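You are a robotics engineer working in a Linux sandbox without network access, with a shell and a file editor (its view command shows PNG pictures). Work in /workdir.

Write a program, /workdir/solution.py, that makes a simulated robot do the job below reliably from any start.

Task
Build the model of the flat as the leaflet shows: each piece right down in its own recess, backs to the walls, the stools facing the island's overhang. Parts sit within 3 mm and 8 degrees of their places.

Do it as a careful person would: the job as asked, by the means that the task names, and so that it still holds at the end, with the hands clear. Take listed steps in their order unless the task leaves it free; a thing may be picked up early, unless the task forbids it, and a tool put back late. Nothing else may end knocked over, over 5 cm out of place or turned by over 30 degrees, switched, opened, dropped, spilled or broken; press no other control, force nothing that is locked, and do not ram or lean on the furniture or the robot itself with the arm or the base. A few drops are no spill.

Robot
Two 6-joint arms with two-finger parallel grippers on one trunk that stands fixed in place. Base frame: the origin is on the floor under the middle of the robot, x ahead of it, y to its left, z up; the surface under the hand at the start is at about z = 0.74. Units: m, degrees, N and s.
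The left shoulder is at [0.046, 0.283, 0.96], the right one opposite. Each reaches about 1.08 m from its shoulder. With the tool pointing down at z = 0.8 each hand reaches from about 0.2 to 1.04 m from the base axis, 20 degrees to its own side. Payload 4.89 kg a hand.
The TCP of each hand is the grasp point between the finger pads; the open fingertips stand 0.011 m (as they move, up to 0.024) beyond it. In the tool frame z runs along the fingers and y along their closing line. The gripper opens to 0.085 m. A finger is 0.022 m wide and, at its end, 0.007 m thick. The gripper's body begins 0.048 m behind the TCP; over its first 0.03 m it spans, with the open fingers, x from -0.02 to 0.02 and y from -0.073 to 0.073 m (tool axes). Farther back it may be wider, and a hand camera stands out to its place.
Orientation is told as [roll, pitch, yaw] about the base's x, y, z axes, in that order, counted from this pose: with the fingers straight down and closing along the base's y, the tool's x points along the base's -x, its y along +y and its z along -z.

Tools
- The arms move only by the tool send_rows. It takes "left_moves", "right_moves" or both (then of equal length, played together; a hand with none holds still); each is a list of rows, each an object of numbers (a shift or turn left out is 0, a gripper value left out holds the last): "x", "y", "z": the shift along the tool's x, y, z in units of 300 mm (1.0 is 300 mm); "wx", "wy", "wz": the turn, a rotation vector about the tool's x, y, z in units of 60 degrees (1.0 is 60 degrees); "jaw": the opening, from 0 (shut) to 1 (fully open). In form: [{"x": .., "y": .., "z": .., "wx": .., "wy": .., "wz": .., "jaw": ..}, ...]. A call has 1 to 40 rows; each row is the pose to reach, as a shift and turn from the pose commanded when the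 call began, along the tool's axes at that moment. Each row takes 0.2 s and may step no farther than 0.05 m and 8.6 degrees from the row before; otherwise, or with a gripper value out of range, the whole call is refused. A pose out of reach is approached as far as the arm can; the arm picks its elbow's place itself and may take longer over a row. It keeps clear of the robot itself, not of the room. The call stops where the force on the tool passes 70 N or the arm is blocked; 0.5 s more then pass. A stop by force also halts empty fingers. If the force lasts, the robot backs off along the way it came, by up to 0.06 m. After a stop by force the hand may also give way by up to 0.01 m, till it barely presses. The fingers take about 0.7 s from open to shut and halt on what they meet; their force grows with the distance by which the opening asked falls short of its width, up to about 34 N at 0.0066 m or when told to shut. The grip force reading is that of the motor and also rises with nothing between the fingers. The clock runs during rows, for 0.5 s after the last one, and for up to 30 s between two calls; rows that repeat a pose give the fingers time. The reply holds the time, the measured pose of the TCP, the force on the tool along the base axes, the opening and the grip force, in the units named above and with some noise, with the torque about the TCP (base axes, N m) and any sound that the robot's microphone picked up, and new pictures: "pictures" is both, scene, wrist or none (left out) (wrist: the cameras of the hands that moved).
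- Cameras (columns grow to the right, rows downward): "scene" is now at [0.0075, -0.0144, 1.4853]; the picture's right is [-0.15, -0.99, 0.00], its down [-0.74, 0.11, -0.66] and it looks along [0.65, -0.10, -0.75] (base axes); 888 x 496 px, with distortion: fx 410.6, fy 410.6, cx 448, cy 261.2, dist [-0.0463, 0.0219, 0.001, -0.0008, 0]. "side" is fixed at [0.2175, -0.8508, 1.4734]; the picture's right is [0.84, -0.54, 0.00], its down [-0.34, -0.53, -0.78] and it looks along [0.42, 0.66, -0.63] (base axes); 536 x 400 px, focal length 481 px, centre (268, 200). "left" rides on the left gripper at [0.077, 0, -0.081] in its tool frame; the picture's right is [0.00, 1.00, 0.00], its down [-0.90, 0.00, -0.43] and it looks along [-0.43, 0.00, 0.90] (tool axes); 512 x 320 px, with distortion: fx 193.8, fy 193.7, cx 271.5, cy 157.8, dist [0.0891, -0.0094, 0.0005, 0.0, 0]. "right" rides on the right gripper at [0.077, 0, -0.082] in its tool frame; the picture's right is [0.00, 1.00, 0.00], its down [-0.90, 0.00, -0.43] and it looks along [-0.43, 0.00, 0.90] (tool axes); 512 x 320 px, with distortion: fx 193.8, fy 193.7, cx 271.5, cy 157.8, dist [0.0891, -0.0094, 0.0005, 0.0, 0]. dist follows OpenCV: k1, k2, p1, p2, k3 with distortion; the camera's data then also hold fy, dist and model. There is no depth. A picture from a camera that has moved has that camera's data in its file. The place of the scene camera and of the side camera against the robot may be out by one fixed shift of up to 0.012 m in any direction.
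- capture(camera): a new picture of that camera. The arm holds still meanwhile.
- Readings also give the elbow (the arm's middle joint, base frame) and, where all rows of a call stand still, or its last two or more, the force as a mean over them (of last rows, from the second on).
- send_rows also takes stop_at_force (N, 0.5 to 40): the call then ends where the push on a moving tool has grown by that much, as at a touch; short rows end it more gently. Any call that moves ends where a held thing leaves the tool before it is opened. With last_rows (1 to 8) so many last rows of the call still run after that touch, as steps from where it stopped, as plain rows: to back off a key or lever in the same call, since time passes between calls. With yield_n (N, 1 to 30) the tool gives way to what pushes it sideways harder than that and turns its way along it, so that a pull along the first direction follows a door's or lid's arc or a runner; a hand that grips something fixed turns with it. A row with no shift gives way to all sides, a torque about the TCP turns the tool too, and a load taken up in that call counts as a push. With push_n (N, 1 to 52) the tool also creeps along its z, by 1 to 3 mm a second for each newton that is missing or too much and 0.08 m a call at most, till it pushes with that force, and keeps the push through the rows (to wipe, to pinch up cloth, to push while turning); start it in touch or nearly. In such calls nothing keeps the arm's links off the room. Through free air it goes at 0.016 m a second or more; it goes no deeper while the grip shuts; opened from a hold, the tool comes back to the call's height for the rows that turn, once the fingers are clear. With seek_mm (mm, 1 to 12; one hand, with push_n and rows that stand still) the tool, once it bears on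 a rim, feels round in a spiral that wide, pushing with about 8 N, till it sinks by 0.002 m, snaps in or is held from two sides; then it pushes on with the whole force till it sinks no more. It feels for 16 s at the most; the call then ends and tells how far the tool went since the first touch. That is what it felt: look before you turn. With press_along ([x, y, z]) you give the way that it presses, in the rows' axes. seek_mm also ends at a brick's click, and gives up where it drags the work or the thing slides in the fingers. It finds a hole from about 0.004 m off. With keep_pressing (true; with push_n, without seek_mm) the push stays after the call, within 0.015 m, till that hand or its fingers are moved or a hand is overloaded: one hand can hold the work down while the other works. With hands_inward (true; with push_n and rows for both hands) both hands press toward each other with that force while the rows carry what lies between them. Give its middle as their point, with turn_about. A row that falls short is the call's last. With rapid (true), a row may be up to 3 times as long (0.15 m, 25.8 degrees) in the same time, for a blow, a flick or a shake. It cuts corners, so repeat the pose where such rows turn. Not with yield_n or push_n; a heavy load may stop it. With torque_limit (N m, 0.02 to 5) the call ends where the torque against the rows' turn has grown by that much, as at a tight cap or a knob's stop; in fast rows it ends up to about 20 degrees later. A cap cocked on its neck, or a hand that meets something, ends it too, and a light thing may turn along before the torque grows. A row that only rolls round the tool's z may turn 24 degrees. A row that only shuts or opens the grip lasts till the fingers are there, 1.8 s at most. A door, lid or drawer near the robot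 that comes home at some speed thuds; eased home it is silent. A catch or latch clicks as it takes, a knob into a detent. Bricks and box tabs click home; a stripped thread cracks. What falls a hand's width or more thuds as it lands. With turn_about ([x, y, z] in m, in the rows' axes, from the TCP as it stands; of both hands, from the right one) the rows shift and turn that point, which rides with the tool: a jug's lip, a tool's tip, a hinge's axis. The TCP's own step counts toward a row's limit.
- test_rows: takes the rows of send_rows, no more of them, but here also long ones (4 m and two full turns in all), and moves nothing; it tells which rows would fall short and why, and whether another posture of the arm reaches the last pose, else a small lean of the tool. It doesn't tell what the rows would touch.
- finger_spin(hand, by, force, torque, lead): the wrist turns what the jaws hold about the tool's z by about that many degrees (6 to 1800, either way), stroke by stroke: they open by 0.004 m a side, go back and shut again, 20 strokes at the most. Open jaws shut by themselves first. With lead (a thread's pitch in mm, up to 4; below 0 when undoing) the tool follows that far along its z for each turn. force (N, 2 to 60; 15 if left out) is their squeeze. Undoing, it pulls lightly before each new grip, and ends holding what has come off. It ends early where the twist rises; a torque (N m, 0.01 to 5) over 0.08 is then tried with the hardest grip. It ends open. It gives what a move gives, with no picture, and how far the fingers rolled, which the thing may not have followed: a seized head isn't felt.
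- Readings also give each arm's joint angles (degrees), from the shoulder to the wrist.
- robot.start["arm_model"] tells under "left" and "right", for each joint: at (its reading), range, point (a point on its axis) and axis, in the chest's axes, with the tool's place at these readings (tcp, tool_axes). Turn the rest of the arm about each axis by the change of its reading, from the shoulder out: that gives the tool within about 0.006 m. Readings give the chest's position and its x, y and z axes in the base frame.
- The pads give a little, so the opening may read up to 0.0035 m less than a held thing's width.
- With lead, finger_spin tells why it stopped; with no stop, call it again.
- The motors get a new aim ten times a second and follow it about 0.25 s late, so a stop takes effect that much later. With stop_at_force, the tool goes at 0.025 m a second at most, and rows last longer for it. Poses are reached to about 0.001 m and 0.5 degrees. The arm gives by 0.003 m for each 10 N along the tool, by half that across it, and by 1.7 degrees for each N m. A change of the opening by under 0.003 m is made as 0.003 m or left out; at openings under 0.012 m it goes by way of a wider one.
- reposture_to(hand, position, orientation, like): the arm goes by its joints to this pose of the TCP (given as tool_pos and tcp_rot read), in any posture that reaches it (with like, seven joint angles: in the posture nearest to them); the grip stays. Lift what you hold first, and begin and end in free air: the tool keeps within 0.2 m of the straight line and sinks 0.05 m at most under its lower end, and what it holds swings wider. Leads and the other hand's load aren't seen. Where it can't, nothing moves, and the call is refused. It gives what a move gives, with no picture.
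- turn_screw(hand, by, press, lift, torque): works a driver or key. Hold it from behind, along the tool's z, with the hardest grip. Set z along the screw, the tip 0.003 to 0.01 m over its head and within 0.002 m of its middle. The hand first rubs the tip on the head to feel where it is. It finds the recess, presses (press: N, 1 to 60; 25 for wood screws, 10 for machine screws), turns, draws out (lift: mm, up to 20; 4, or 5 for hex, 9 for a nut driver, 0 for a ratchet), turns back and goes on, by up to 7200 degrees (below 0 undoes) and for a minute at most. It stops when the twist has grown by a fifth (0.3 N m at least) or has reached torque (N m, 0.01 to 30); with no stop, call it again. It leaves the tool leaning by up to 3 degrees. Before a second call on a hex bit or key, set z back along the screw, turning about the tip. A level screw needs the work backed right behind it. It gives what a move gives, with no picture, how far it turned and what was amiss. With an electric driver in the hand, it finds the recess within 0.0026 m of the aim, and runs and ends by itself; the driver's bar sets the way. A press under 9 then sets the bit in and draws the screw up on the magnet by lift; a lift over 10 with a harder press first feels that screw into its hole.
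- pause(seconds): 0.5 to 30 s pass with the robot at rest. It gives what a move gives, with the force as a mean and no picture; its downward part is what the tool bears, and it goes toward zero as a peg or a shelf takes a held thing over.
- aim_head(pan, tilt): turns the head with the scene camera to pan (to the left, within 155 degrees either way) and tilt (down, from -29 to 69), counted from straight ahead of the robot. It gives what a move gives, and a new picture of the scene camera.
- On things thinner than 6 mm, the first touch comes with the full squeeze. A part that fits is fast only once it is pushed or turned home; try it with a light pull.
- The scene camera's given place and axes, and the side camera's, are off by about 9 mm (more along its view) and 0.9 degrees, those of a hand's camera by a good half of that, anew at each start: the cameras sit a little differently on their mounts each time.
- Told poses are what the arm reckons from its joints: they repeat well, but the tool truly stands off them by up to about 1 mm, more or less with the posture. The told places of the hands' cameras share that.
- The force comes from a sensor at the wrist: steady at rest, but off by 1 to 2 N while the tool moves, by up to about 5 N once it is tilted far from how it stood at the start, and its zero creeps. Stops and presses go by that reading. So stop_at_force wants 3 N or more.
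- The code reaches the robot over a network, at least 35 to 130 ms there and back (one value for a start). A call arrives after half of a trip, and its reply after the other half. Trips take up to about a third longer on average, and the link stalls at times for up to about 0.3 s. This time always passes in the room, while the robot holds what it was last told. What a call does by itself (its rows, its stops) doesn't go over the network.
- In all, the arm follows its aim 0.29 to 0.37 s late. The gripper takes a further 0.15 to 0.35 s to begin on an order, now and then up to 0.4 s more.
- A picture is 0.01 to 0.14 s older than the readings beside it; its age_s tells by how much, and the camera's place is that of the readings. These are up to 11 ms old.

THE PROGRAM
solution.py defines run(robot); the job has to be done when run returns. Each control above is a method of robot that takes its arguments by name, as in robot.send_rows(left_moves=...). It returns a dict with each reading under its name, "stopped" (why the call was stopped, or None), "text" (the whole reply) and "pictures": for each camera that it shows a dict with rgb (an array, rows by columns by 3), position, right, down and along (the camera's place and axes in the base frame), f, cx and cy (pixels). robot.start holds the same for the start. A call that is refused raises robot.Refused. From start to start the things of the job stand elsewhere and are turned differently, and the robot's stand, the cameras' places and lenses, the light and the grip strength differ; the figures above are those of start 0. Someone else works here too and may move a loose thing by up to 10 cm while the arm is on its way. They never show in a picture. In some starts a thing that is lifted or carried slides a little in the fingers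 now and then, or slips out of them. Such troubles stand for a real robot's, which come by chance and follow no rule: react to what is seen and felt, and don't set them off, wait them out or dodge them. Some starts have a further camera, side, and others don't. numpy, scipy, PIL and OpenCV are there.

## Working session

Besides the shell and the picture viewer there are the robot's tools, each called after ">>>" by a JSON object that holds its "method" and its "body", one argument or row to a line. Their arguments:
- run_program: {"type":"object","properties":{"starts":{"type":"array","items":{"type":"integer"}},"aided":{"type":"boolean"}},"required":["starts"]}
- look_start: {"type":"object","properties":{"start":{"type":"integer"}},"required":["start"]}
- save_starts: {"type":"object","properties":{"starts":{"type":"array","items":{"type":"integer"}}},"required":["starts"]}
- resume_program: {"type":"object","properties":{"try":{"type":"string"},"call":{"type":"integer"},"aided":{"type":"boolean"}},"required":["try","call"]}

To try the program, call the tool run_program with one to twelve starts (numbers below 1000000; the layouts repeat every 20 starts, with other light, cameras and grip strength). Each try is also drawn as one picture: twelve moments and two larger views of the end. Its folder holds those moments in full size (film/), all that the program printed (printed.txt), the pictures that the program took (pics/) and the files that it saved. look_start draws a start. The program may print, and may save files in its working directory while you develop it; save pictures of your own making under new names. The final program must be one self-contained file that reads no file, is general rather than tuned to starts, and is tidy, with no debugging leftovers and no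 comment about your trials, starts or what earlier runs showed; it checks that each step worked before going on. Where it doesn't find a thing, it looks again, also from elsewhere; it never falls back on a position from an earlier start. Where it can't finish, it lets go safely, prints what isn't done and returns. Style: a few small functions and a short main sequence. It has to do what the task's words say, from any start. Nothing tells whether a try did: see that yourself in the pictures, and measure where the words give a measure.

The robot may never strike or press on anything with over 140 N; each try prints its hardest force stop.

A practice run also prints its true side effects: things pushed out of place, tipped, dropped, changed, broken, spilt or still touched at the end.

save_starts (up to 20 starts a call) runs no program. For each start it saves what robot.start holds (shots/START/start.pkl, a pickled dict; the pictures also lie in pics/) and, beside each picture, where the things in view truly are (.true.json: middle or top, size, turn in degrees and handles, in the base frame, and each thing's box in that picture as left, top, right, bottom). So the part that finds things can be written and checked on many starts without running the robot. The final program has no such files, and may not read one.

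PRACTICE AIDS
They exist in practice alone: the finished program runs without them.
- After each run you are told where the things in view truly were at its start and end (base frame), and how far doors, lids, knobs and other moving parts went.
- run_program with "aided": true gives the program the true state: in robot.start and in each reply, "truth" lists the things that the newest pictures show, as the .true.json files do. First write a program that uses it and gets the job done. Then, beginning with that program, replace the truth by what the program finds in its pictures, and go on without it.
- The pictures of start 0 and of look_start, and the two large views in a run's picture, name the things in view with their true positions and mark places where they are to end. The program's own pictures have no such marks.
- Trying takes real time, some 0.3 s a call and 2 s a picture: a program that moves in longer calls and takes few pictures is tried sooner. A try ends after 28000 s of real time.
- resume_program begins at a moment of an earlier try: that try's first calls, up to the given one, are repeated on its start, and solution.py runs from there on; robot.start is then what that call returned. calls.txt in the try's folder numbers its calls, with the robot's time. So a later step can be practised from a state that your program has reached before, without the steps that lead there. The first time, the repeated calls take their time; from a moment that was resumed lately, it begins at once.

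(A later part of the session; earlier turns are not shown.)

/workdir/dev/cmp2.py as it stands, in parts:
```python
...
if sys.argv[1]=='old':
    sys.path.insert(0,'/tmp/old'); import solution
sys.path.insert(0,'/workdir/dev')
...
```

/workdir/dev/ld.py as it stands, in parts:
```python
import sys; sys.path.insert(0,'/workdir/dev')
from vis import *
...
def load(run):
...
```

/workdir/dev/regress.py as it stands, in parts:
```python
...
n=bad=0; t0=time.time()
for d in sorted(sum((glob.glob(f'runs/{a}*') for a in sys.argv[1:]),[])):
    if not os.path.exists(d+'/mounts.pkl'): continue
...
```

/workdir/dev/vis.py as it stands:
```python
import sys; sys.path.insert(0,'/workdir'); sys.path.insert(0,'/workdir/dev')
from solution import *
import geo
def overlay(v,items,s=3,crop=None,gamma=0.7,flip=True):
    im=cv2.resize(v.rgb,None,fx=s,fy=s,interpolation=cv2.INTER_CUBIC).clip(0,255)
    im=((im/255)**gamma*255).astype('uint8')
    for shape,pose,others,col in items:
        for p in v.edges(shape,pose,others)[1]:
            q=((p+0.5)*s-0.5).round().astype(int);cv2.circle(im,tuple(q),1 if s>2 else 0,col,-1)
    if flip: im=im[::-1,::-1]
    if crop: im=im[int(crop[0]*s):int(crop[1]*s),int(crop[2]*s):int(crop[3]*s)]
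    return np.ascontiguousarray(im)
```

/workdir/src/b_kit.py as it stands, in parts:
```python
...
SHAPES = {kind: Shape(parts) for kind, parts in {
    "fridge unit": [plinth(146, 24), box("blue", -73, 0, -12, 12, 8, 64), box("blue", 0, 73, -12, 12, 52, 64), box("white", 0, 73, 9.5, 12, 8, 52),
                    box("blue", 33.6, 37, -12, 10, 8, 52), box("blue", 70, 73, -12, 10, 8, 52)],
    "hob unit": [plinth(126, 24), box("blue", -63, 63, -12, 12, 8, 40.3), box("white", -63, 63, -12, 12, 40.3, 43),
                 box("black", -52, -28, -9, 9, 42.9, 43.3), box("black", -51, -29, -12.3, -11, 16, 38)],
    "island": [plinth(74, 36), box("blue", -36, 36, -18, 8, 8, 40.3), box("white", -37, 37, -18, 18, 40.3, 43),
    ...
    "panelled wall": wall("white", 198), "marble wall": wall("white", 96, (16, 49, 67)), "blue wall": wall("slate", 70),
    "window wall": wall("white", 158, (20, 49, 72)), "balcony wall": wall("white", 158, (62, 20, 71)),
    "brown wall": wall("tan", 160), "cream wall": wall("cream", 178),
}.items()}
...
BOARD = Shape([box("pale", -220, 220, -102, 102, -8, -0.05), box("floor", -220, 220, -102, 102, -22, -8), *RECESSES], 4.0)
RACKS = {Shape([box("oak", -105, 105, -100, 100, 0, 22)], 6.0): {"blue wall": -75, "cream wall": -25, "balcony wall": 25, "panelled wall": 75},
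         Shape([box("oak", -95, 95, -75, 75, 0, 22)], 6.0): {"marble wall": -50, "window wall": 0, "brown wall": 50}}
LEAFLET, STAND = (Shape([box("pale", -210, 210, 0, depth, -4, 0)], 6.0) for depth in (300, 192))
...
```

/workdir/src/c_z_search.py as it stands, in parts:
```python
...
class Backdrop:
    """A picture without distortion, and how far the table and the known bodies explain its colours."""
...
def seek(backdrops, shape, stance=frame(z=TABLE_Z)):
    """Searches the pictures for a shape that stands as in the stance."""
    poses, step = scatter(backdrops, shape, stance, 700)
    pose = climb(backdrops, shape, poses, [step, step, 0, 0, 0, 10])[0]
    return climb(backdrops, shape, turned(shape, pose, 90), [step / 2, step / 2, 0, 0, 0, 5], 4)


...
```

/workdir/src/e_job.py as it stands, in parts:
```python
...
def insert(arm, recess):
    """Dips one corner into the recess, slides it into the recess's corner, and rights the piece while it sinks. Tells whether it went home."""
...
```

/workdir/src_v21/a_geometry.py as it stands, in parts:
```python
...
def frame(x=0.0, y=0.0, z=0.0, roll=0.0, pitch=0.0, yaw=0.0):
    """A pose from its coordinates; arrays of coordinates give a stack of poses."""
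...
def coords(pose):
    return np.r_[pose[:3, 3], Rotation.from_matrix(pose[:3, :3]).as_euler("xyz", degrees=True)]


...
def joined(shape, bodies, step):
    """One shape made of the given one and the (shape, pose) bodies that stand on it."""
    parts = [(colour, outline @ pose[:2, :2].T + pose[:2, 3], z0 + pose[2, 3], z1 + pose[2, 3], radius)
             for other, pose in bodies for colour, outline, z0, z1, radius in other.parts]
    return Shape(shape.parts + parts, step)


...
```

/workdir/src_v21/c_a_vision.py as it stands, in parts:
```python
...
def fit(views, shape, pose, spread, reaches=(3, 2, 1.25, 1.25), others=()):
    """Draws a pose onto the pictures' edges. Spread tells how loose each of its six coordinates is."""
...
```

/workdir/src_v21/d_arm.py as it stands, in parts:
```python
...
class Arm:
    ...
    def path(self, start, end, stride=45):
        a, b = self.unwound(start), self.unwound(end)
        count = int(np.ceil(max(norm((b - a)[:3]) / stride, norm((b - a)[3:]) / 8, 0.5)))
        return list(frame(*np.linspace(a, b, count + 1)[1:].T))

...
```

```bash
cd /workdir; cat /tmp/r1.txt; grep -n "found rack" runs/028_start60/notes.txt | head -3; sed -n 1,45p runs/028_start60/notes.txt | grep -v "best" | cut -c1-110 | head -40; cat > dev/surv.py <<'EOF'
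import sys
if sys.argv[1]=='old':
    sys.path.insert(0,'/tmp/old'); import solution
sys.path.insert(0,'/workdir/dev')
from ld import *
import glob
np.set_printoptions(suppress=True, precision=1, linewidth=200)
for d in sorted(sum((glob.glob(f'runs/{a}*') for a in sys.argv[2:]),[])):
    L,view,E,B=load(d[5:]); first=E[0]['pics'][0]
    ks=[k for k in range(9,first)]; vs=[view(k) for k in ks]
    fixed=[(s,p) for s,p in E[0]['others'] if s in (BOARD,LEAFLET,STAND)]
    T={t['name'].replace('model ',''):t for k in range(first) for t in L[k]['truth'] or []}
    out=[]
    for rack,kind in zip(RACKS,('cream wall','window wall')):
        model=joined(rack,[(SHAPES[k],frame(0,y,12)) for k,y in RACKS[rack].items()],6.)
        p,gain,share=seek([Backdrop(v,fixed) for v in vs],model)
        q,agree=fit(vs,model,p,[4,4,.02,.003,.003,2],(4,3,2,1.25),fixed)
        t=T[kind]; true=frame(*1000*np.array(t['centre'][:2]),740,0,0,t['yaw'])@frame(0,-RACKS[rack][kind])
        out.append(f'| {share:.2f} {coords(inv(true)@p)[[0,1,5]]} -> {coords(inv(true)@q)[[0,1,5]]} {agree:.2f}')
    print(d[5:],*out,flush=True)
EOF
pkill -f racktest; export OMP_NUM_THREADS=1 OPENBLAS_NUM_THREADS=1; (timeout 500 python dev/surv.py old 028 023 > /tmp/r1.txt 2>&1 &) ; timeout 500 python dev/surv.py new 028 023 > /tmp/r2.txt 2>&1; sleep 3; echo OLD; cat /tmp/r1.txt; echo NEW; cat /tmp/r2.txt
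```

```text
missed 023_start52 [178, 179] panelled wall  [22.8  3.4 -9.5] [22.8  3.4 -9.5] [11131. 16187.] [np.float64(0.25), np.float64(0.34)]
UPDATE 023_start52 [182, 183] panelled wall    rack [-10.6  -1.5  -2.5] [ 9291. 17228.] [np.float64(0.33), np.float64(0.46)]
UPDATE 023_start52 [228, 229] blue wall    rack [-12.3  -0.8  -2.1] [14075. 17307.] [np.float64(0.53), np.float64(0.7)]
UPDATE 023_start52 [306, 307] balcony wall    rack [-12.2  -0.5  -2. ] [22476. 27728.] [np.float64(0.52), np.float64(0.73)]
UPDATE 023_start52 [310, 311] balcony wall    rack [-11.6  -1.6  -1.9] [13944. 16080.] [np.float64(0.5), np.float64(0.71)]
UPDATE 023_start52 [312, 313] balcony wall    rack [-11.9  -1.8  -1.5] [23695. 26340.] [np.float64(0.49), np.float64(0.63)]
UPDATE 023_start52 [404, 405] cream wall    rack [-11.6  -0.8  -1.9] [20074. 26721.] [np.float64(0.57), np.float64(0.73)]
44 looks 6 updates; 9 of 10 pushes followed; 0.8 s each
31:  94.0    found rack [ 726.  230. -108.] 46795 0.79
32:  94.0    found rack [ 753. -533.  -67.] 37940 0.76
        pic 0
   7.2 base [ 693.6 -155.4  762.     0.     0.   -87.4] 8977.291874905752 0.8551218647472111
        pic 1
        pic 2
        pic 3
        pic 4
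  27.3 mount left [ 8.4  1.3  3.3 -0.1  0.2  0. ] [ 664.7 -151.5  762.8    0.    -0.   -87.2] 0.99
  27.3 align left [-76.8   0.1  81.1 154.5   0.1  90.1] [-1.1 -0.2  1.1]
  27.3 leaflet [ 16.1 193.4 -18.1  60.   -0.2   2.8]
        pic 5
        pic 6
        pic 7
        pic 8
  49.3 mount right [ 5.2  0.5 -7.6 -0.3  0.  -0.6] [ 666.  -149.9  761.4    0.    -0.   -87.3] 0.98
  49.3 align right [-77.   -0.1  82.  154.5   0.   90.1] [ 0.3  1.3 -0.6]
  49.3 leaflet [ 16.7 193.1 -17.6  60.   -0.2   2.9]
        pic 9
        pic 10
        pic 11
        pic 12
        pic 13
        pic 14
        pic 15
        pic 16
        pic 17
        pic 18
        pic 19
        pic 20
        pic 21
  94.0    base [ 665.9 -150.2  -87.2] 0.84
  94.0    found rack [ 726.  230. -108.] 46795 0.79
  94.0    found rack [ 753. -533.  -67.] 37940 0.76
  94.0    found fridge unit [ 505. -415.  102.] 7154 0.82
  94.0    found sofa [533. 195.  80.] 6523 0.79
  94.0    found island [ 503. -190.  -90.] 3777 0.76
  94.0    found hob unit [ 434. -194. -102.] 3553 0.71
  94.0    found large table [ 437.  -53. -135.] 1363 0.81
  94.0    found small table [519. -34. 137.] 1291 0.8
  94.0    found tv unit [468. 139. -78.] 1231 0.77
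  94.0    found stool [435.  33. 136.] 559 0.66
OLD
023_start43 | 0.80 [-0.3  1.1 -0.1] -> [1.2 0.2 0.3] 0.63 | 0.79 [ 1.7 -0.6  0.4] -> [ 1.2 -0.5 -0.1] 0.77
023_start44 | 0.77 [ 1.   1.5 -1.2] -> [ 0.6  0.4 -0.6] 0.62 | 0.78 [1.3 0.  0.4] -> [ 0.9 -0.5  0.3] 0.81
023_start45 | 0.76 [-3.9 -0.1  1.2] -> [-0.7  0.4  0.3] 0.69 | 0.80 [ 0.8  0.2 -0.7] -> [ 0.4  0.  -0.5] 0.78
023_start46 | 0.73 [ 0.3 -0.2  1.7] -> [ 0.  -1.1  0.1] 0.69 | 0.80 [-0.9  0.3  0. ] -> [-0.4 -0.4 -0.2] 0.64
023_start51 | 0.79 [-0.4  0.4 -0.2] -> [0.1 0.6 0.1] 0.62 | 0.81 [0.5 1.7 1.2] -> [ 0.3  1.3 -0.3] 0.77
023_start52 | 0.77 [-0.1 -0.5  1. ] -> [-0.4 -0.4  0.6] 0.71 | 0.78 [0.2 1.2 0. ] -> [0.8 1.  0. ] 0.64
023_start54 | 0.76 [-1.   0.2  0. ] -> [-1.2 -0.3 -0.3] 0.64 | 0.77 [ 0.1  1.6 -0.6] -> [-0.2  0.9  0.5] 0.67
023_start55 | 0.80 [-0.5  0.7 -0.3] -> [-0.6  0.7  0.6] 0.62 | 0.81 [-0.1  2.4  0.8] -> [0.6 2.  0.4] 0.77
023_start56 | 0.77 [ 0.8 -0.9 -0.1] -> [ 1.  -0.3 -0.3] 0.59 | 0.74 [-2.   0.9 -0.4] -> [-1.6  0.2 -0.4] 0.54
028_start60 | 0.79 [ 2.   0.7 -0.5] -> [ 1.3 -0.9 -0.2] 0.69 | 0.76 [-2.   0.4 -0.1] -> [-0.9  0.6 -0.4] 0.79
028_start61 | 0.75 [-5.6 -0.2  0.4] -> [ 0.1 -0.5  0. ] 0.76 | 0.72 [-1.8 -0.5 -0.5] -> [-0.9 -0.2 -0.1] 0.67
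028_start66 | 0.75 [-1.5  0.2  0.1] -> [-0.  -0.7 -0.2] 0.75 | 0.77 [-0.5  0.6  0. ] -> [-0.8  0.5  0.1] 0.74
028_start71 | 0.78 [-3.3 -0.5 -0.2] -> [ 0.8 -0.6 -0.1] 0.74 | 0.81 [-0.4 -1.  -0.3] -> [-1.  -1.2 -0.4] 0.75
028_start75 | 0.78 [ 0.4  1.  -0. ] -> [-0.8  0.7  0.6] 0.62 | 0.78 [-0.5  3.1  0.1] -> [1.3 1.9 0.3] 0.78
028_start77 | 0.77 [-2.3 -1.7  0.1] -> [-1.1 -1.4  0.6] 0.65 | 0.65 [-603.3  416.6  146.2] -> [-603.1  415.4  146. ] 0.47
NEW
023_start43 | 0.79 [-0.5  1.5  0.6] -> [1.1 0.2 0.3] 0.64 | 0.79 [ 1.  -0.7  0.3] -> [ 1.2 -0.5 -0.1] 0.77
023_start44 | 0.78 [ 0.8  1.4 -0.9] -> [ 0.6  0.4 -0.6] 0.61 | 0.79 [1.6 0.1 0.2] -> [ 0.9 -0.5  0.3] 0.81
023_start45 | 0.75 [-4.3  0.1  1.1] -> [-0.7  0.4  0.3] 0.69 | 0.81 [ 0.5 -0.2 -0.5] -> [ 0.4  0.  -0.5] 0.79
023_start46 | 0.73 [ 0.5 -0.4  1.9] -> [ 0.  -1.1  0.1] 0.69 | 0.80 [-0.3  0.4  0.2] -> [-0.4 -0.4 -0.2] 0.64
023_start51 | 0.80 [ 1.2  0.3 -0.1] -> [0.2 0.6 0.1] 0.63 | 0.81 [0.1 1.2 1.4] -> [ 0.3  1.2 -0.3] 0.77
023_start52 | 0.76 [ 0.4 -0.3  1.1] -> [-0.4 -0.4  0.6] 0.71 | 0.80 [ 0.6  1.1 -0. ] -> [0.8 1.  0. ] 0.64
023_start54 | 0.76 [-2.6  0.6  0.7] -> [-1.3 -0.3 -0.2] 0.64 | 0.77 [ 0.9  1.8 -0.3] -> [-0.2  0.9  0.5] 0.67
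023_start55 | 0.80 [-0.9  1.1 -0.3] -> [-0.6  0.7  0.6] 0.62 | 0.80 [0.9 3.  0.7] -> [0.6 2.  0.4] 0.77
023_start56 | 0.77 [ 0.2 -0.9  0.4] -> [ 1.  -0.3 -0.3] 0.59 | 0.75 [-0.7  1.8  0.2] -> [-1.6  0.3 -0.4] 0.54
028_start60 | 0.79 [ 1.2  0.5 -0.3] -> [ 1.3 -0.9 -0.2] 0.69 | 0.77 [-1.6  0.5  0. ] -> [-0.9  0.6 -0.4] 0.79
028_start61 | 0.76 [-4.8 -0.   0. ] -> [ 0.1 -0.5  0. ] 0.75 | 0.74 [-1.6 -0.3 -0.9] -> [-0.9 -0.2 -0.2] 0.67
028_start66 | 0.78 [ 0.   0.9 -0. ] -> [-0.  -0.6 -0.2] 0.76 | 0.78 [-0.3  1.4 -0.3] -> [-0.8  0.5  0.1] 0.74
028_start71 | 0.79 [ 0.3 -0.5 -0.1] -> [ 0.8 -0.6 -0.1] 0.75 | 0.81 [-0.  -1.5 -0.2] -> [-1.  -1.2 -0.4] 0.75
028_start75 | 0.78 [-0.2  1.  -0.3] -> [-0.7  0.7  0.6] 0.62 | 0.78 [-0.2  2.9  0.1] -> [1.3 1.9 0.3] 0.78
028_start77 | 0.77 [-0.8 -1.6  1.3] -> [-1.1 -1.4  0.6] 0.64 | 0.77 [-0.6  0.   0.3] -> [0. 1. 0.] 0.72
```

```bash
cd /workdir; ls; ls src; wc -l src/*.py; cat final.py; cat build.sh; cat dev/sub.py
```

```text
build.sh
dev
final.py
final_v1.py
final_v2.py
final_v3.py
pics
runs
shots
solution.py
src
src_v14
src_v15
src_v16
src_v17
src_v18
src_v19
src_v20
src_v21
start0
view
a_geometry.py
b_kit.py
c_a_vision.py
c_z_search.py
d_arm.py
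e_job.py
f_main.py
y_spy.py
z_dev.py
z_doubt.py
z_drop.py
z_probe.py
z_redo.py
  185 src/a_geometry.py
  108 src/b_kit.py
  167 src/c_a_vision.py
  289 src/c_z_search.py
  190 src/d_arm.py
  637 src/e_job.py
   20 src/f_main.py
   55 src/y_spy.py
    1 src/z_dev.py
   11 src/z_doubt.py
   15 src/z_drop.py
   22 src/z_probe.py
   17 src/z_redo.py
 1717 total
import re, glob, ast
parts = []
for name in sorted(glob.glob('/workdir/src/[a-f]_*.py')):
    lines = [l.rstrip() for l in open(name).read().splitlines() if not re.match(r'\s*note(_truth)?\(', l)]
    parts.append('\n'.join(lines).strip('\n'))
text = '\n\n\n'.join(parts) + '\n'
ast.parse(text)
open('/workdir/solution.py', 'w').write(text)
print(len(text.splitlines()), 'lines')
#!/bin/bash
cd /workdir/src; cat a_*.py b_*.py c_*.py d_*.py e_*.py f_*.py y_spy.py ${1:-z_dev.py} > ../solution.py
def sub(path, old, new, count=1):
    path='/workdir/src/'+path; s=open(path).read(); assert old in s,(path,old); open(path,'w').write(s.replace(old,new,count))
def between(path, a, b, new):
    path='/workdir/src/'+path; s=open(path).read(); i=s.index(a); j=s.index(b,i+1) if b else len(s); open(path,'w').write(s[:i]+new+s[j:])
```

```bash
cd /workdir; cat src/e_job.py
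```

```text
# ---------------------------------------------------------------- what stands where

@dataclass(eq=False)
class Piece:
    kind: str
    shape: Shape
    recess: np.ndarray
    racked: bool
    pose: np.ndarray = None
    placed: bool = False
    unsure: bool = False
    effort: int = 0
    failures: int = 0


class Scene:
    """Keeps track of the things on the table, and moves the arms among them to look."""

    def __init__(self, robot):
        self.robot = robot
        self.arms = [Arm(robot, "left"), Arm(robot, "right")]
        self.pieces = [Piece(kind, SHAPES[kind], frame(x, y, 0, 0, 0, yaw), is_wall(kind)) for kind, x, y, yaw in STEPS]
        self.base, self.leaflet, self.rim, self.racks = None, None, None, {}

    def seat(self, piece):
        return self.base @ piece.recess @ frame(z=-RECESS_DEPTH)

    def where(self, piece):
        return self.seat(piece) if piece.placed else piece.pose

    def things(self, *but):
        """All that is known to stand on the table or the base, as (shape, pose)."""
        pieces = [(piece.shape, self.where(piece)) for piece in self.pieces if piece not in but and piece.pose is not None]
        racks = [(rack, pose) for rack, pose in self.racks.items() if rack not in but]
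        return pieces + racks + [(LEAFLET, self.leaflet), (STAND, self.leaflet @ frame(roll=-LEAFLET_SLOPE))]

    def bodies(self, *but):
        return self.things(*but) + [(BOARD, self.base)]

    def slots(self, rack):
        """The walls that still stand in a rack, with their poses in it."""
        return {piece: frame(0, RACKS[rack][piece.kind], RACKED_Z - TABLE_Z) for piece in self.pieces if piece.racked and piece.kind in RACKS[rack]}

    def loaded(self, rack):
        return joined(rack, [(piece.shape, slot) for piece, slot in self.slots(rack).items()], 6.0)

    def set_rack(self, rack, pose):
        self.racks[rack] = pose
        for piece, slot in self.slots(rack).items():
            piece.pose = pose @ slot

    def travel(self, arm, target, width=None, hold=2):
        if not arm.piece and arm.pose[2, 3] < HIGH - 10:
            arm.rise(HIGH - arm.pose[2, 3], 30)
        poses = plan_route(arm, target, Ground(self.bodies(arm.piece), 8), self.rim, max(arm.width, width or 0))
        arm.parked = False
        arm.follow(poses + poses[-1:] * hold, width)

    def park(self, arm):
        if not arm.parked:
            self.travel(arm, frame(330, 560 * arm.sign, 1060), hold=0)
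            arm.parked = True

    def use(self, arm):
        for other in self.arms:
            if other is not arm:
                self.park(other)

    def overview(self):
        """Finds the base, the leaflet and the table's rim from the head, with both hands raised out of the way."""
        for arm in self.arms:
            arm.move(at_height(arm.pose, 1150), hold=0)
            arm.move(frame(470, 230 * arm.sign, 1220), hold=0)
        pan, down = self.robot.start["head pan, tilt"]
        for turn in (0, 15, -15, 40, -40):
            with suppress(Trouble):
                backdrop = Backdrop(View(self.robot.aim_head(pan=pan + turn, tilt=down)["pictures"]["scene"]))
                base, gain, share = seek([backdrop], BOARD, frame(z=BASE_Z))
                note("base", coords(base), gain, share)
                if share > 0.6 and gain > 3000:
                    backdrop.add(BOARD, base)
                    behind = base @ frame(*grid(span(-200, 200, 20), span(110, 330, 20), [TABLE_Z + 4 - BASE_Z], [LEAFLET_SLOPE], [0], [0]).T)
                    self.base, self.leaflet = base, climb([backdrop], LEAFLET, behind, [10, 10, 0, 0, 0, 0])[0]
                    self.rim = backdrop.floor_points(backdrop.rays[backdrop.rim[:, 1], backdrop.rim[:, 0]], TABLE_Z)
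                    return
        raise Trouble("the model's base is not to be seen")

    def calibrate(self, arm):
        """Measures a hand camera's mount, and with it the base, from four sides."""
        self.use(arm)
        for along in (90, 30, 130):
            views, point = [], carry(self.base, np.array([-along * arm.sign, -15, 0]))
            for yaw, pitch, distance in ((0, 0, 300), (-80 * arm.sign, 10, 280), (0, -15, 260), (80 * arm.sign, 15, 290)):
                self.travel(arm, aimed_at(point, yaw, pitch, distance), 85)
                views.append(arm.look())
            mount, base, agree = fit_mount(views, self.base)
            note("mount", arm.side, coords(mount), coords(base), round(agree, 2))
            if agree > 0.65:
                arm.align(views)
                note("align", arm.side, coords(arm.camera), arm.bias)
                arm.mount, self.base, self.rim = mount, base, carry(base @ inv(self.base), self.rim)
                self.leaflet = fit_leaflet(views, self.leaflet, [(BOARD, base)])
                note("leaflet", coords(inv(base) @ self.leaflet))
                return
        raise Trouble(f"the {arm.side} hand's camera does not make out the base")

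    def sight_base(self, views, piece=None, pose=None):
        """Follows the base, which slides easily, by its edges and its furniture; a piece at this pose may hide some. Tells whether it shows well."""
        def fitted(guess, reaches):
            return fit(views, model, guess, [4, 4, 0.02, 0.003, 0.003, 1], reaches, others)

        seated = [other for other in self.pieces if other.placed and not is_wall(other.kind) and other is not piece]
        model = joined(BOARD, [(other.shape, inv(self.base) @ self.seat(other)) for other in seated], 4.0)
        others = self.things(piece, *seated) + ([(piece.shape, pose)] if piece else [])
        fits = [fitted(self.base @ frame(x), reaches) for x, reaches in ((0, (2, 1.5, 1.25)), (-3, (3, 2, 1.25)), (3, (3, 2, 1.25)), (0, (5, 3, 2, 1.25)))]
        if max(agree for _, agree in fits) < 0.5:
            guesses = self.base @ frame(*grid(span(-120, 120, 8), span(-120, 120, 8), [0], [0], [0], span(-12, 12, 4)).T)
            fits.append(fitted(climb([Backdrop(view, others) for view in views], model, guesses, [4, 4, 0, 0, 0, 1.5])[0], (5, 3, 2, 1.25)))
        base, agree = max(fits, key=lambda result: result[1])
        note("   base", coords(base)[[0, 1, 5]], round(agree, 2))
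        if agree > 0.4:
            self.base = base
        return agree > 0.4

    def sight_rack(self, views, rack, piece):
        """Follows a rack, with the walls in it, where the pictures of a piece show clearly that it has been pushed."""
        model, pose, others = self.loaded(rack), self.racks[rack], self.bodies(rack, piece, *self.slots(rack))
        backdrops = [Backdrop(view, others) for view in views]
        guesses = nudged(model, pose, grid(span(-96, 96, 16), span(-96, 96, 16), [0], [0], [0], span(-40, 40, 8)))
        options = [pose, climb(backdrops, model, guesses, [8, 8, 0, 0, 0, 4])[0]]
        poses, agree = zip(*(fit(views, model, option, [4, 4, 0.02, 0.003, 0.003, 2], others=others) for option in options))
        gain = gains(backdrops, model, np.array(poses))[0]
        note("   rack", coords(inv(pose) @ poses[1])[[0, 1, 5]], gain.round(), [round(a, 2) for a in agree])
        if gain[1] > 1.05 * gain[0] + 200 and agree[1] > agree[0] + 0.1:
            self.set_rack(rack, poses[1])

    def sweep(self, yaw):
        """Pictures of the whole table from the hand cameras."""
        low, high = self.rim.min(0) + 140, self.rim.max(0) - 140
        points = grid(np.linspace(low[1], high[1], 5), np.linspace(low[0], high[0], 3), [TABLE_Z])[:, [1, 0, 2]]
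        ground, views = Ground([(LEAFLET, self.leaflet)], 20), []
        for arm in sorted(self.arms, key=lambda arm: arm.parked):
            self.use(arm)
            for point in points[(points[:, 1] > 0) == (arm.sign > 0)][::arm.sign]:
                pose = aimed_at(point, yaw, 0, 380)
                if inside(self.rim, point) > 40 and arm.reaches(pose) and ground.gap(pose, hand_cloud(85)) > 20:
                    self.travel(arm, pose, 85)
                    views.append(arm.look())
        return views

    def survey(self, yaw=0):
        """Finds the racks and all loose pieces anew. Returns the pictures."""
        views, loose, self.racks = self.sweep(yaw), [piece for piece in self.pieces if not piece.placed], {}
        for piece in loose:
            piece.pose = None
        self.sight_base(views)
        sought = {piece: piece.shape for piece in loose if not piece.racked} | {rack: self.loaded(rack) for rack in RACKS}
        for thing, pose in identify([Backdrop(view, self.bodies()) for view in views], sought).items():
            if thing in RACKS:
                self.set_rack(thing, pose)
            else:
                thing.pose = pose
        return views

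    def look_round(self, piece):
        """Two slanting pictures of a piece, from the sides on which most of it shows; none if it is out of reach."""
        pose, others = self.where(piece), self.bodies(piece)
        middle, points = carry(pose, piece.shape.middle), carry(pose, piece.shape.skin[0][:3].T)
        yaws = np.arange(-180, 180, 20)
        hands = aimed_at(middle, yaws, -14, 225 + SIZE[piece.kind][0] / 4)
        hands = at_height(hands, np.maximum(hands[:, 2, 3], HIGH))
        free = Ground(others, 8).gap(hands, hand_cloud(85)) > 15
        arm = max(self.arms, key=lambda arm: ((free & arm.reaches(hands)).sum() > 6, arm.stretch(self.seat(piece)[:3, 3]) < 790, not arm.parked))
        self.use(arm)
        merit = np.where(free & arm.reaches(hands), 0.0, -np.inf)
        for i, eye in enumerate((hands @ LENS)[:, :3, 3]):
            area = piece.shape.skin[2][(DIRECTIONS @ (carry(inv(pose), eye) - piece.shape.middle)).argmax()]
            hidden = np.any([shape.hides(carry(inv(at), points), carry(inv(at), eye)) for shape, at in others if norm(at[:3, 3] - middle) < 330], axis=0)
            merit[i] += np.log(1 + (area * ~hidden).sum())
        twist, views = arm.posture(hands)[1], []
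        turning = np.abs(twist - arm.posture(arm.pose)[1])[:, None] + np.abs(twist[:, None] - twist)
        pairs = merit[:, None] + merit - np.abs(np.abs(wrap(yaws[:, None] - yaws)) - 100) / 20 - turning / 400
        for i in np.unravel_index(pairs.argmax(), pairs.shape) if np.isfinite(pairs.max()) else ():
            self.travel(arm, hands[i], 85)
            views.append(arm.look())
        return views

    def sits(self, piece, pose):
        """Tells whether a piece at this pose is right down in its recess, and a wall upright, too."""
        corners = piece.shape.corners
        misses = np.abs(carry(inv(self.seat(piece)) @ pose @ frame(yaw=like_turns(piece.kind)), corners) - corners)
        note("   seat", misses.max(1)[misses.max((1, 2)).argmin()])
        limits = np.where(corners[:, 2:] == 0, [4.5, 4.5, 3], 5 if is_wall(piece.kind) else 8)
        return bool((misses < limits).all((1, 2)).any())

    def on_base(self, piece):
        points = carry(inv(self.base) @ piece.pose, cloud([(piece.shape.low, piece.shape.high)], 20))
        return (np.abs(points) < BOARD.high - 2)[:, :2].all(1).any()

    def neighbours(self, piece, *poses):
        """The seated pieces that a piece at these poses, or the hand on it, may brush."""
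        points = carry(np.array(poses), cloud([(piece.shape.low, piece.shape.high)], 20))
        return [other for other in self.pieces if other.placed and clearance(points, [(other.shape, self.seat(other))]) < 25]

    def doubt(self, pieces):
        """Has those of the pieces that count as seated looked at again."""
        for piece in pieces:
            piece.unsure |= piece.placed

    def inspect(self, piece):
        """Measures a piece from close by. Tells whether it is about where it was expected."""
        views = self.look_round(piece)
        if not views:
            piece.pose = None
            return False
        for rack, pose in self.racks.items():
            if not piece.placed and rack.gap(carry(inv(pose), piece.pose[:3, 3])) < 80:
                self.sight_rack(views, rack, piece)
        inspection = Inspection(views, piece.shape, self.bodies(piece), self.where(piece), 0.12 if piece.racked or piece.placed else 0.0)
        seen = inspection.find()
        note("locate", piece.kind, coords(seen.pose), f"m{seen.match:.2f} a{seen.agree:.2f} g{seen.gain / (seen.area + 1):.2f}")
        note_truth(piece, seen.pose, inspection, inspection.expected)
        if not (piece.racked or self.sits(piece, seen.pose)) and BOARD.gap(carry(inv(self.base), seen.pose[:3, 3])) < 60:
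            self.sight_base(views, piece, seen.pose)
        piece.pose = seen.pose if seen.likely() else None
        piece.placed = seen.likely() and self.sits(piece, seen.pose)
        return seen.likely() and inspection.shift(seen.pose) < 20

    def locate(self, piece):
        """Finds a piece and measures it. Where it isn't as expected, looks again, and then searches the whole table."""
        yaws = [60, -60]
        for _ in range(7):
            if piece.pose is not None:
                if self.inspect(piece):
                    return
            elif yaws:
                views = self.survey(yaws.pop())
                if piece.pose is None:
                    seen = Inspection(views, piece.shape, self.bodies()).anywhere()
                    piece.pose, piece.racked = seen.pose if seen.likely() else None, False
        raise Lost("it is not to be found")


# ---------------------------------------------------------------- handling the pieces

def choose_grip(scene, piece):
    """The arm, the piece's pose in the hand and the opening that leave most room at the pick and at the recess; None if there is none."""
    kind, seat, options = piece.kind, scene.seat(piece), []
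    length = SIZE[kind][0]
    around, placed = scene.bodies(piece), [(other.shape, scene.seat(other)) for other in scene.pieces if other.placed]
    shifts = [max(0, length / 2 - 48)] if is_wall(kind) else [0, -length / 5, length / 5] if length > 60 else [0]
    for (turn, tip), flip, like, shift, play in product(GRIPS.get(kind, [(0, 60)]), (0, 180), like_turns(kind), shifts, (14, 7)):
        width, pose = SIZE[kind][0 if turn else 1], piece.pose @ frame(yaw=like)
        opening, hand = min(85, width + play), frame(z=tip, yaw=turn + flip) @ frame(0 if turn else -shift, 0, tip_depth(width))
        room = min(clearance(carry(pose @ hand, hand_cloud(opening)), around) + play / 4, clearance(carry(seat @ hand, hand_cloud(width + 6)), placed) + 4, 8)
        for arm in scene.arms:
            ends = np.array([pose @ hand, seat @ hand])
            if room > 2 and arm.reaches(ends).all():
                _, twist, stretch, _ = arm.posture(ends)
                strain = (np.maximum(0, stretch - 720) / 100 + (twist / 170) ** 2).sum() + 1.5 * arm.parked
                options.append((2 * room + play / 7 - strain - abs(shift) / 8 - (turn > 0), arm, pose, inv(hand), opening))
    if options:
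        _, arm, piece.pose, held, opening = max(options, key=lambda option: option[0])
        return arm, held, opening
< truncated lines 265-380 >
...=2, stop_at_force=6)
        if insert(arm, measure(scene, arm, grasp_view, gripped)):
            release(arm)
            piece.placed = True
            return
        arm.rise(20, 6)
    raise Trouble("it does not go into its recess")


# ---------------------------------------------------------------- setting things right

STANCES = [frame(), frame(roll=90), frame(roll=-90), frame(roll=180), frame(pitch=90), frame(pitch=-90)]


@dataclass
class Grip:
    merit: float
    hand: np.ndarray
    width: float
    opening: float


def free_place(scene, arm, piece, grip, stance):
    """A pose on bare table, in this stance, where the hand can leave the piece and from where it can go on to its recess; None if there is none."""
    shape, others, count = piece.shape, scene.bodies(piece), 3000
    middles = RANDOM.uniform(scene.rim.min(0), scene.rim.max(0), (count, 3))
    goals = frame(*middles.T[:2], 0, 0, 0, RANDOM.uniform(0, 360, count)) @ frame(*-carry(stance, shape.middle)[:2]) @ resting(shape, stance)
    onward = np.any([(np.abs(other.stretch(middles) - 500) < 220) & (other.stretch(scene.seat(piece)[:3, 3]) < 780) for other in scene.arms], axis=0)
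    goals = goals[onward & arm.reaches(goals @ grip.hand, 1000) & arm.reaches(goals @ grip.hand @ frame(z=45))]
    goals = goals[Ground(others, 10).gap(goals @ grip.hand, hand_cloud(grip.opening)) > -1]
    points = cloud([(shape.low, shape.high)], 25)
    room = np.max([margin * (Ground(others, margin).gap(goals, points) > -1) for margin in (20, 35, 50, 70, 90)], axis=0)
    room = np.minimum(room, 2 * inside(scene.rim, carry(goals, shape.corners)).min(1) - 80)
    hands, start = goals @ grip.hand, arm.pose if arm.piece else piece.pose @ grip.hand
    cost = norm((hands - start)[:, :3, 3], axis=1) + np.abs(arm.posture(hands)[1] - arm.posture(start)[1]) - 250 * np.log(np.maximum(room, 1))
    return goals[room > 10][cost[room > 10].argmin()] if (room > 10).any() else None


def set_down(scene, arm, goal):
    """Carries the held piece to the goal, lowers it till it touches and lets go."""
    arm.rise(16, 6)
    scene.travel(arm, goal @ inv(arm.held))
    arm.move(frame(z=14) @ goal @ inv(arm.held), stride=5, hold=0, stop_at_force=6)
    arm.send([frame(z=z) @ goal @ inv(arm.held) for z in span(-8, 12, 1.25)[::-1]], stop_at_force=4)
    note("   set down", coords(arm.pose @ arm.held))
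    release(arm)


def grips(shape, situations, play=12):
    """Grips on a shape, the best first. In each situation, a pose of the shape with the ground round it, the hand points downward and is clear."""
    poses, count, found = np.array([pose for pose, _ in situations]), 12000, []
    for axis in np.flatnonzero(shape.high - shape.low < 81):
        width, tips = (shape.high - shape.low)[axis], RANDOM.uniform(shape.low - 3, shape.high + 3, (count, 3))
        tips[:, axis], opening = shape.middle[axis], min(85, width + play)
        across = (frame(yaw=90), frame(), frame(roll=90))[axis] @ frame(pitch=RANDOM.uniform(0, 360, count), yaw=RANDOM.choice([0, 180], count))
        hands = frame(*tips.T) @ across @ frame(z=tip_depth(width))
        hands = hands[tilt(poses[:, None] @ hands).max(0) < 70]
        pads = carry(hands, grid([1.3 - width / 2, width / 2 - 1.3], span(-10, 10, 2.5), span(1, 25, 2.5) - tip_depth(width))[:, [1, 0, 2]])
        touch = np.any([((pads >= low) & (pads <= high)).all(2) for low, high in shape.bounds], axis=0)
        area = 6.25 * np.logical_and(*np.split(touch, 2, axis=1)).sum(1)
        merit = np.log(np.clip(area, 1, 250)) - np.square(tilt(poses[:, None] @ hands) / 50).sum(0) - norm(hands[:, :3, 3] - shape.middle, axis=1) / 150
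        best, wide = np.flatnonzero(area > 25), hand_cloud(opening)
        points = np.vstack([hand_cloud(width + 3), wide, *(wide[::3] + [0, 0, back] for back in (20, 45, 80, 120))])
        for some in (points[::9], points):
            for pose, ground in situations:
                best = best[ground.gap(pose @ hands[best], some) > 1]
            best = best[np.argsort(-merit[best])[:1500]]
        best = best[in_parts(lambda part: shape.gap(carry(part, points)).min(1), hands[best], 100) > 1]
        found += [Grip(merit[i], hands[i], width, opening) for i in best]
    return sorted(found, key=lambda grip: -grip.merit)


def take(scene, arm, piece, grip):
    """Takes a piece in any attitude, coming in along the fingers."""
    scene.travel(arm, piece.pose @ grip.hand @ frame(z=120), grip.opening, hold=0)
    arm.move(piece.pose @ grip.hand @ frame(z=120), stride=15, hold=0)
    arm.move(piece.pose @ grip.hand @ frame(z=45), stride=5, hold=1, stop_at_force=8)
    grasp(arm, piece, inv(grip.hand), grip.width)


def turn_over(scene, piece, stance, ground, play):
    """Moves a piece to a free place and leaves it in this stance. Tells whether one hand could do that."""
    found = grips(piece.shape, [(piece.pose, ground), (resting(piece.shape, stance), Ground([], 0))], play)
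    options = [(grip, arm) for grip in found[:600] for arm in scene.arms if arm.reaches(piece.pose @ grip.hand @ frame(z=[0, 120]), 950).all()]
    for grip, arm in sorted(options, key=lambda option: 0.3 * option[1].parked + 0.3 * (option[0].width > 60) - option[0].merit)[:12]:
        goal = free_place(scene, arm, piece, grip, stance)
        if goal is not None:
            note("turn", piece.kind, arm.side, round(grip.merit, 2), "hand", coords(piece.pose @ grip.hand), "to", coords(goal @ grip.hand), grip.width, play)
            scene.use(arm)
            take(scene, arm, piece, grip)
            set_down(scene, arm, goal)
            return True
    return False


def meeting(scene, piece, left, right, ground):
    """A pose of the piece, low over the table, at which both hands have these grips and lean apart alike; None if there is none."""
    up, side = unit(left.hand[:3, 2] + right.hand[:3, 2]), unit(left.hand[:3, 2] - right.hand[:3, 2])
    attitude = np.eye(4)
    attitude[:3, :3] = np.cross(side, up), side, up
    poses = frame(*grid(span(440, 680, 30), span(-120, 120, 40), [900]).T) @ attitude @ frame(*-piece.shape.middle)
    points = np.vstack([cloud([(piece.shape.low, piece.shape.high)], 15), carry(left.hand, hand_cloud(85)), carry(right.hand, hand_cloud(85))])
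    poses = frame(z=25 - ground.gap(poses, points)) @ poses
    poses = poses[np.all([arm.reaches(poses @ grip.hand @ frame(z=back)) for arm, grip in zip(scene.arms, (left, right)) for back in (0, 120)], axis=0)]
    middles = carry(poses, piece.shape.middle)
    return poses[np.argmax(np.minimum(inside(scene.rim, middles), 150) - middles[:, 2] - np.abs(middles[:, 1]) / 5)] if len(poses) else None


def hand_over(scene, piece, ground, play):
    """Stands a long piece up: one hand lifts it as it lies, and the other takes it from there by its top. Tells whether there was a way."""
    firsts = grips(piece.shape, [(piece.pose, ground)], play)
    firsts = [grip for grip in firsts if grip.merit > 3.5 and any(arm.reaches(piece.pose @ grip.hand @ frame(z=[0, 120]), 950).all() for arm in scene.arms)]
    seconds = [grip for grip in grips(piece.shape, [(frame(z=TABLE_Z), Ground([], 0))], 30) if grip.merit > 3.5]
    firsts, seconds = firsts[::1 + len(firsts) // 150], seconds[::1 + len(seconds) // 150]
    pairs = [(a, b, np.degrees(np.arccos(np.clip(a.hand[:3, 2] @ b.hand[:3, 2], -1, 1)))) for a in firsts for b in seconds]
    pairs = sorted((pair for pair in pairs if 60 < pair[2] < 115), key=lambda pair: (pair[2] / 80) ** 2 - pair[0].merit - pair[1].merit)
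    bodies = {grip.width: Shape(hand_parts(min(85, grip.width + 12)) + hand_parts(grip.width) + CAMERA_AND_WRIST, 99) for grip in firsts}
    clouds = {grip.width: np.vstack([hand_cloud(grip.opening), hand_cloud(grip.width)]) for grip in seconds}
    around = Ground(scene.bodies(piece), 20)
    for a, b, _ in pairs[:6000]:
        local, points = inv(a.hand) @ b.hand, clouds[b.width]
        if bodies[a.width].hides(carry(local, points), carry(local, points + [0, 0, 60]), 10).any():
            continue
        for giver, taker in (scene.arms, scene.arms[::-1]):
            pose = meeting(scene, piece, *(a, b)[::giver.sign], around) if giver.reaches(piece.pose @ a.hand @ frame(z=[0, 120]), 950).all() else None
            if pose is None:
                continue
            note("hand over", giver.side, round(a.merit, 1), round(b.merit, 1), a.width, coords(piece.pose @ a.hand), coords(pose @ a.hand), coords(pose @ b.hand))
            scene.use(giver)
            take(scene, giver, piece, a)
            giver.rise(16, 6)
            scene.travel(giver, pose @ inv(giver.held), hold=0)
            giver.move(pose @ inv(giver.held), stride=8, hold=2)
            piece.pose = giver.pose @ giver.held
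            take(scene, taker, piece, b)
            release(giver)
            giver.back_off(60)
            put_down(scene, taker)
            return True
    return False


def drag(scene, piece):
    """Presses the shut fingers on a piece and draws it some way to where it has more room."""
    shape, others = piece.shape, scene.bodies(piece)
    ground, points = Ground(others, 0), cloud([(shape.low, shape.high)], 8)
    middle = carry(piece.pose, shape.middle)
    spots = middle + np.insert(RANDOM.normal(size=(40, 2)) * np.linspace(0, 22, 40)[:, None], 2, 150, 1)
    spots[:, 2] -= 300 * shape.entries(carry(inv(piece.pose), spots), carry(inv(piece.pose), spots - [0, 0, 300])).min(1)
    options = []
    for heading in span(0, 350, 10):
        shifts = frame(yaw=heading) @ frame(x=span(0, 200, 5)) @ frame(yaw=-heading)
        gaps = ground.gap(shifts @ piece.pose, points)
        clear = (gaps > min(gaps[0], 0) - 3) & (inside(scene.rim, carry(shifts, middle)) > 70)
        shifts = shifts[:np.argmin(np.r_[clear, False])]
        if len(shifts) > 3:
            room = [min(30, clearance(carry(shift @ piece.pose, points[::3]), others)) - i / 5 for i, shift in enumerate(shifts)]
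            options.append((max(room) + len(shifts) / 10 + RANDOM.normal(0, 2), shifts[:np.clip(np.argmax(room) + 1, 4, 17)]))
    around, hand = Ground(others, 3), hand_cloud(0)
    for _, shifts in sorted(options, key=lambda option: -option[0]):
        for spot, arm in product(spots[spots[:, 2] > TABLE_Z], sorted(scene.arms, key=lambda arm: arm.parked)):
            hands = shifts[:, None] @ frame(*spot[:2], spot[2] + tip_depth(0), 0, 0, span(0, 330, 30))
            free = arm.reaches(hands).all(0) & (around.gap(hands, hand) > -1).all(0)
            if free.any():
                hands = hands[:, np.argmin(np.abs(arm.posture(hands[0])[1]) + 999 * ~free)]
                note("drag", piece.kind, arm.side, coords(hands[0]), (hands[-1] - hands[0])[:2, 3])
                scene.use(arm)
                scene.travel(arm, frame(z=50) @ hands[0], 0, hold=0)
                arm.move(frame(z=20) @ hands[0], stride=10, hold=0, stop_at_force=6)
                arm.send([frame(z=z) @ hands[0] for z in span(-10, 18, 2)[::-1]], stop_at_force=4)
                arm.send([shift @ arm.pose for shift in np.repeat(shifts, 2, 0)], push_n=5)
                arm.rise(40)
                piece.pose, piece.racked = shifts[-1] @ piece.pose, False
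                return
    raise Trouble("no grip on it is free")


def set_right(scene, piece):
    """Stands up a piece that lies, leans or is out of reach; failing that, turns it part way, or at least moves it clear of the rest."""
    stances = STANCES[1:3] if is_wall(piece.kind) else [STANCES[i] for i in (4, 5, 1, 2)]
    for margin, play in ((2, 12), (0, 6), (-3, 5)):
        ground = Ground(scene.bodies(piece), margin)
        if turn_over(scene, piece, STANCES[0], ground, play) or play == 12 and SIZE[piece.kind][0] > 60 and hand_over(scene, piece, ground, play):
            return
        if any(turn_over(scene, piece, stance, ground, play) for stance in stances):
            return
    drag(scene, piece)


def put_down(scene, arm):
    """Leaves the held piece on a free place, upright if the grip allows."""
    scene.use(arm)
    for stance in STANCES:
        goal = free_place(scene, arm, arm.piece, Grip(0, inv(arm.held), arm.width, min(85, arm.width + 12)), stance)
        if goal is not None:
            return set_down(scene, arm, goal)
    raise Trouble("there is no room to put it down")


def free_hands(scene):
    """Puts down whatever a hand still holds: on a free place or, failing that, straight below."""
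    for arm in scene.arms:
        with suppress(Trouble):
            if arm.piece:
                arm.sag += 0.4 * SIZE[arm.piece.kind][0]  # it may have swung in the fingers
                put_down(scene, arm)
        with suppress(Trouble):
            if arm.piece:
                drop = carry(arm.pose @ arm.held, arm.piece.shape.corners)[:, 2].min() - TABLE_Z + 5
                arm.send(arm.path(arm.pose, frame(z=-drop) @ arm.pose, max(4, drop / 38)), stop_at_force=4)
                release(arm)


def advance(scene, piece):
    """Does the next thing that a piece needs. Walls in the way of furniture come out first, and after failures it tries another way."""
    walls = [] if is_wall(piece.kind) else [other for other in scene.neighbours(piece, piece.pose, scene.seat(piece)) if is_wall(other.kind)]
    if walls:
        piece = walls[-1]
        piece.pose, piece.placed = scene.seat(piece), False
    scene.doubt(scene.neighbours(piece, piece.pose))
    piece.unsure, usual = True, piece.failures % 3 < 2
    grip = usual and tilt(piece.pose) < 8 and not scene.on_base(piece) and choose_grip(scene, piece)
    if grip:
        place(scene, piece, *grip)
    elif usual or tilt(piece.pose) < 40:
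        set_right(scene, piece)
    else:
        drag(scene, piece)


def next_piece(scene):
    """The last piece that may have moved since it was looked at, else the first that is not yet in its recess."""
    pieces = [piece for piece in scene.pieces if piece.effort < 30]
    return next(iter([piece for piece in pieces[::-1] if piece.unsure] + [piece for piece in pieces if not piece.placed]), None)


def build(scene):
    """Looks at one piece after another. A piece is worked on when its turn has come, or when it lies about on the base."""
    for _ in range(500):
        piece = next_piece(scene)
        if piece is None:
            return
        try:
            scene.locate(piece)
            piece.unsure = False
            if piece is next_piece(scene) or not piece.placed and scene.on_base(piece):
                piece.effort += 1
                advance(scene, piece)
                piece.failures = 0
        except (Trouble, ValueError, cv2.error) as trouble:  # a fit that finds no edges at all raises the latter two
            note(f"TROUBLE {piece.kind}: {trouble}")
            print(f"Setback with the {piece.kind}: {trouble}.")
            free_hands(scene)
            scene.doubt(scene.pieces)
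            piece.failures += 1
            piece.effort += 15 if isinstance(trouble, Lost) else 1
```

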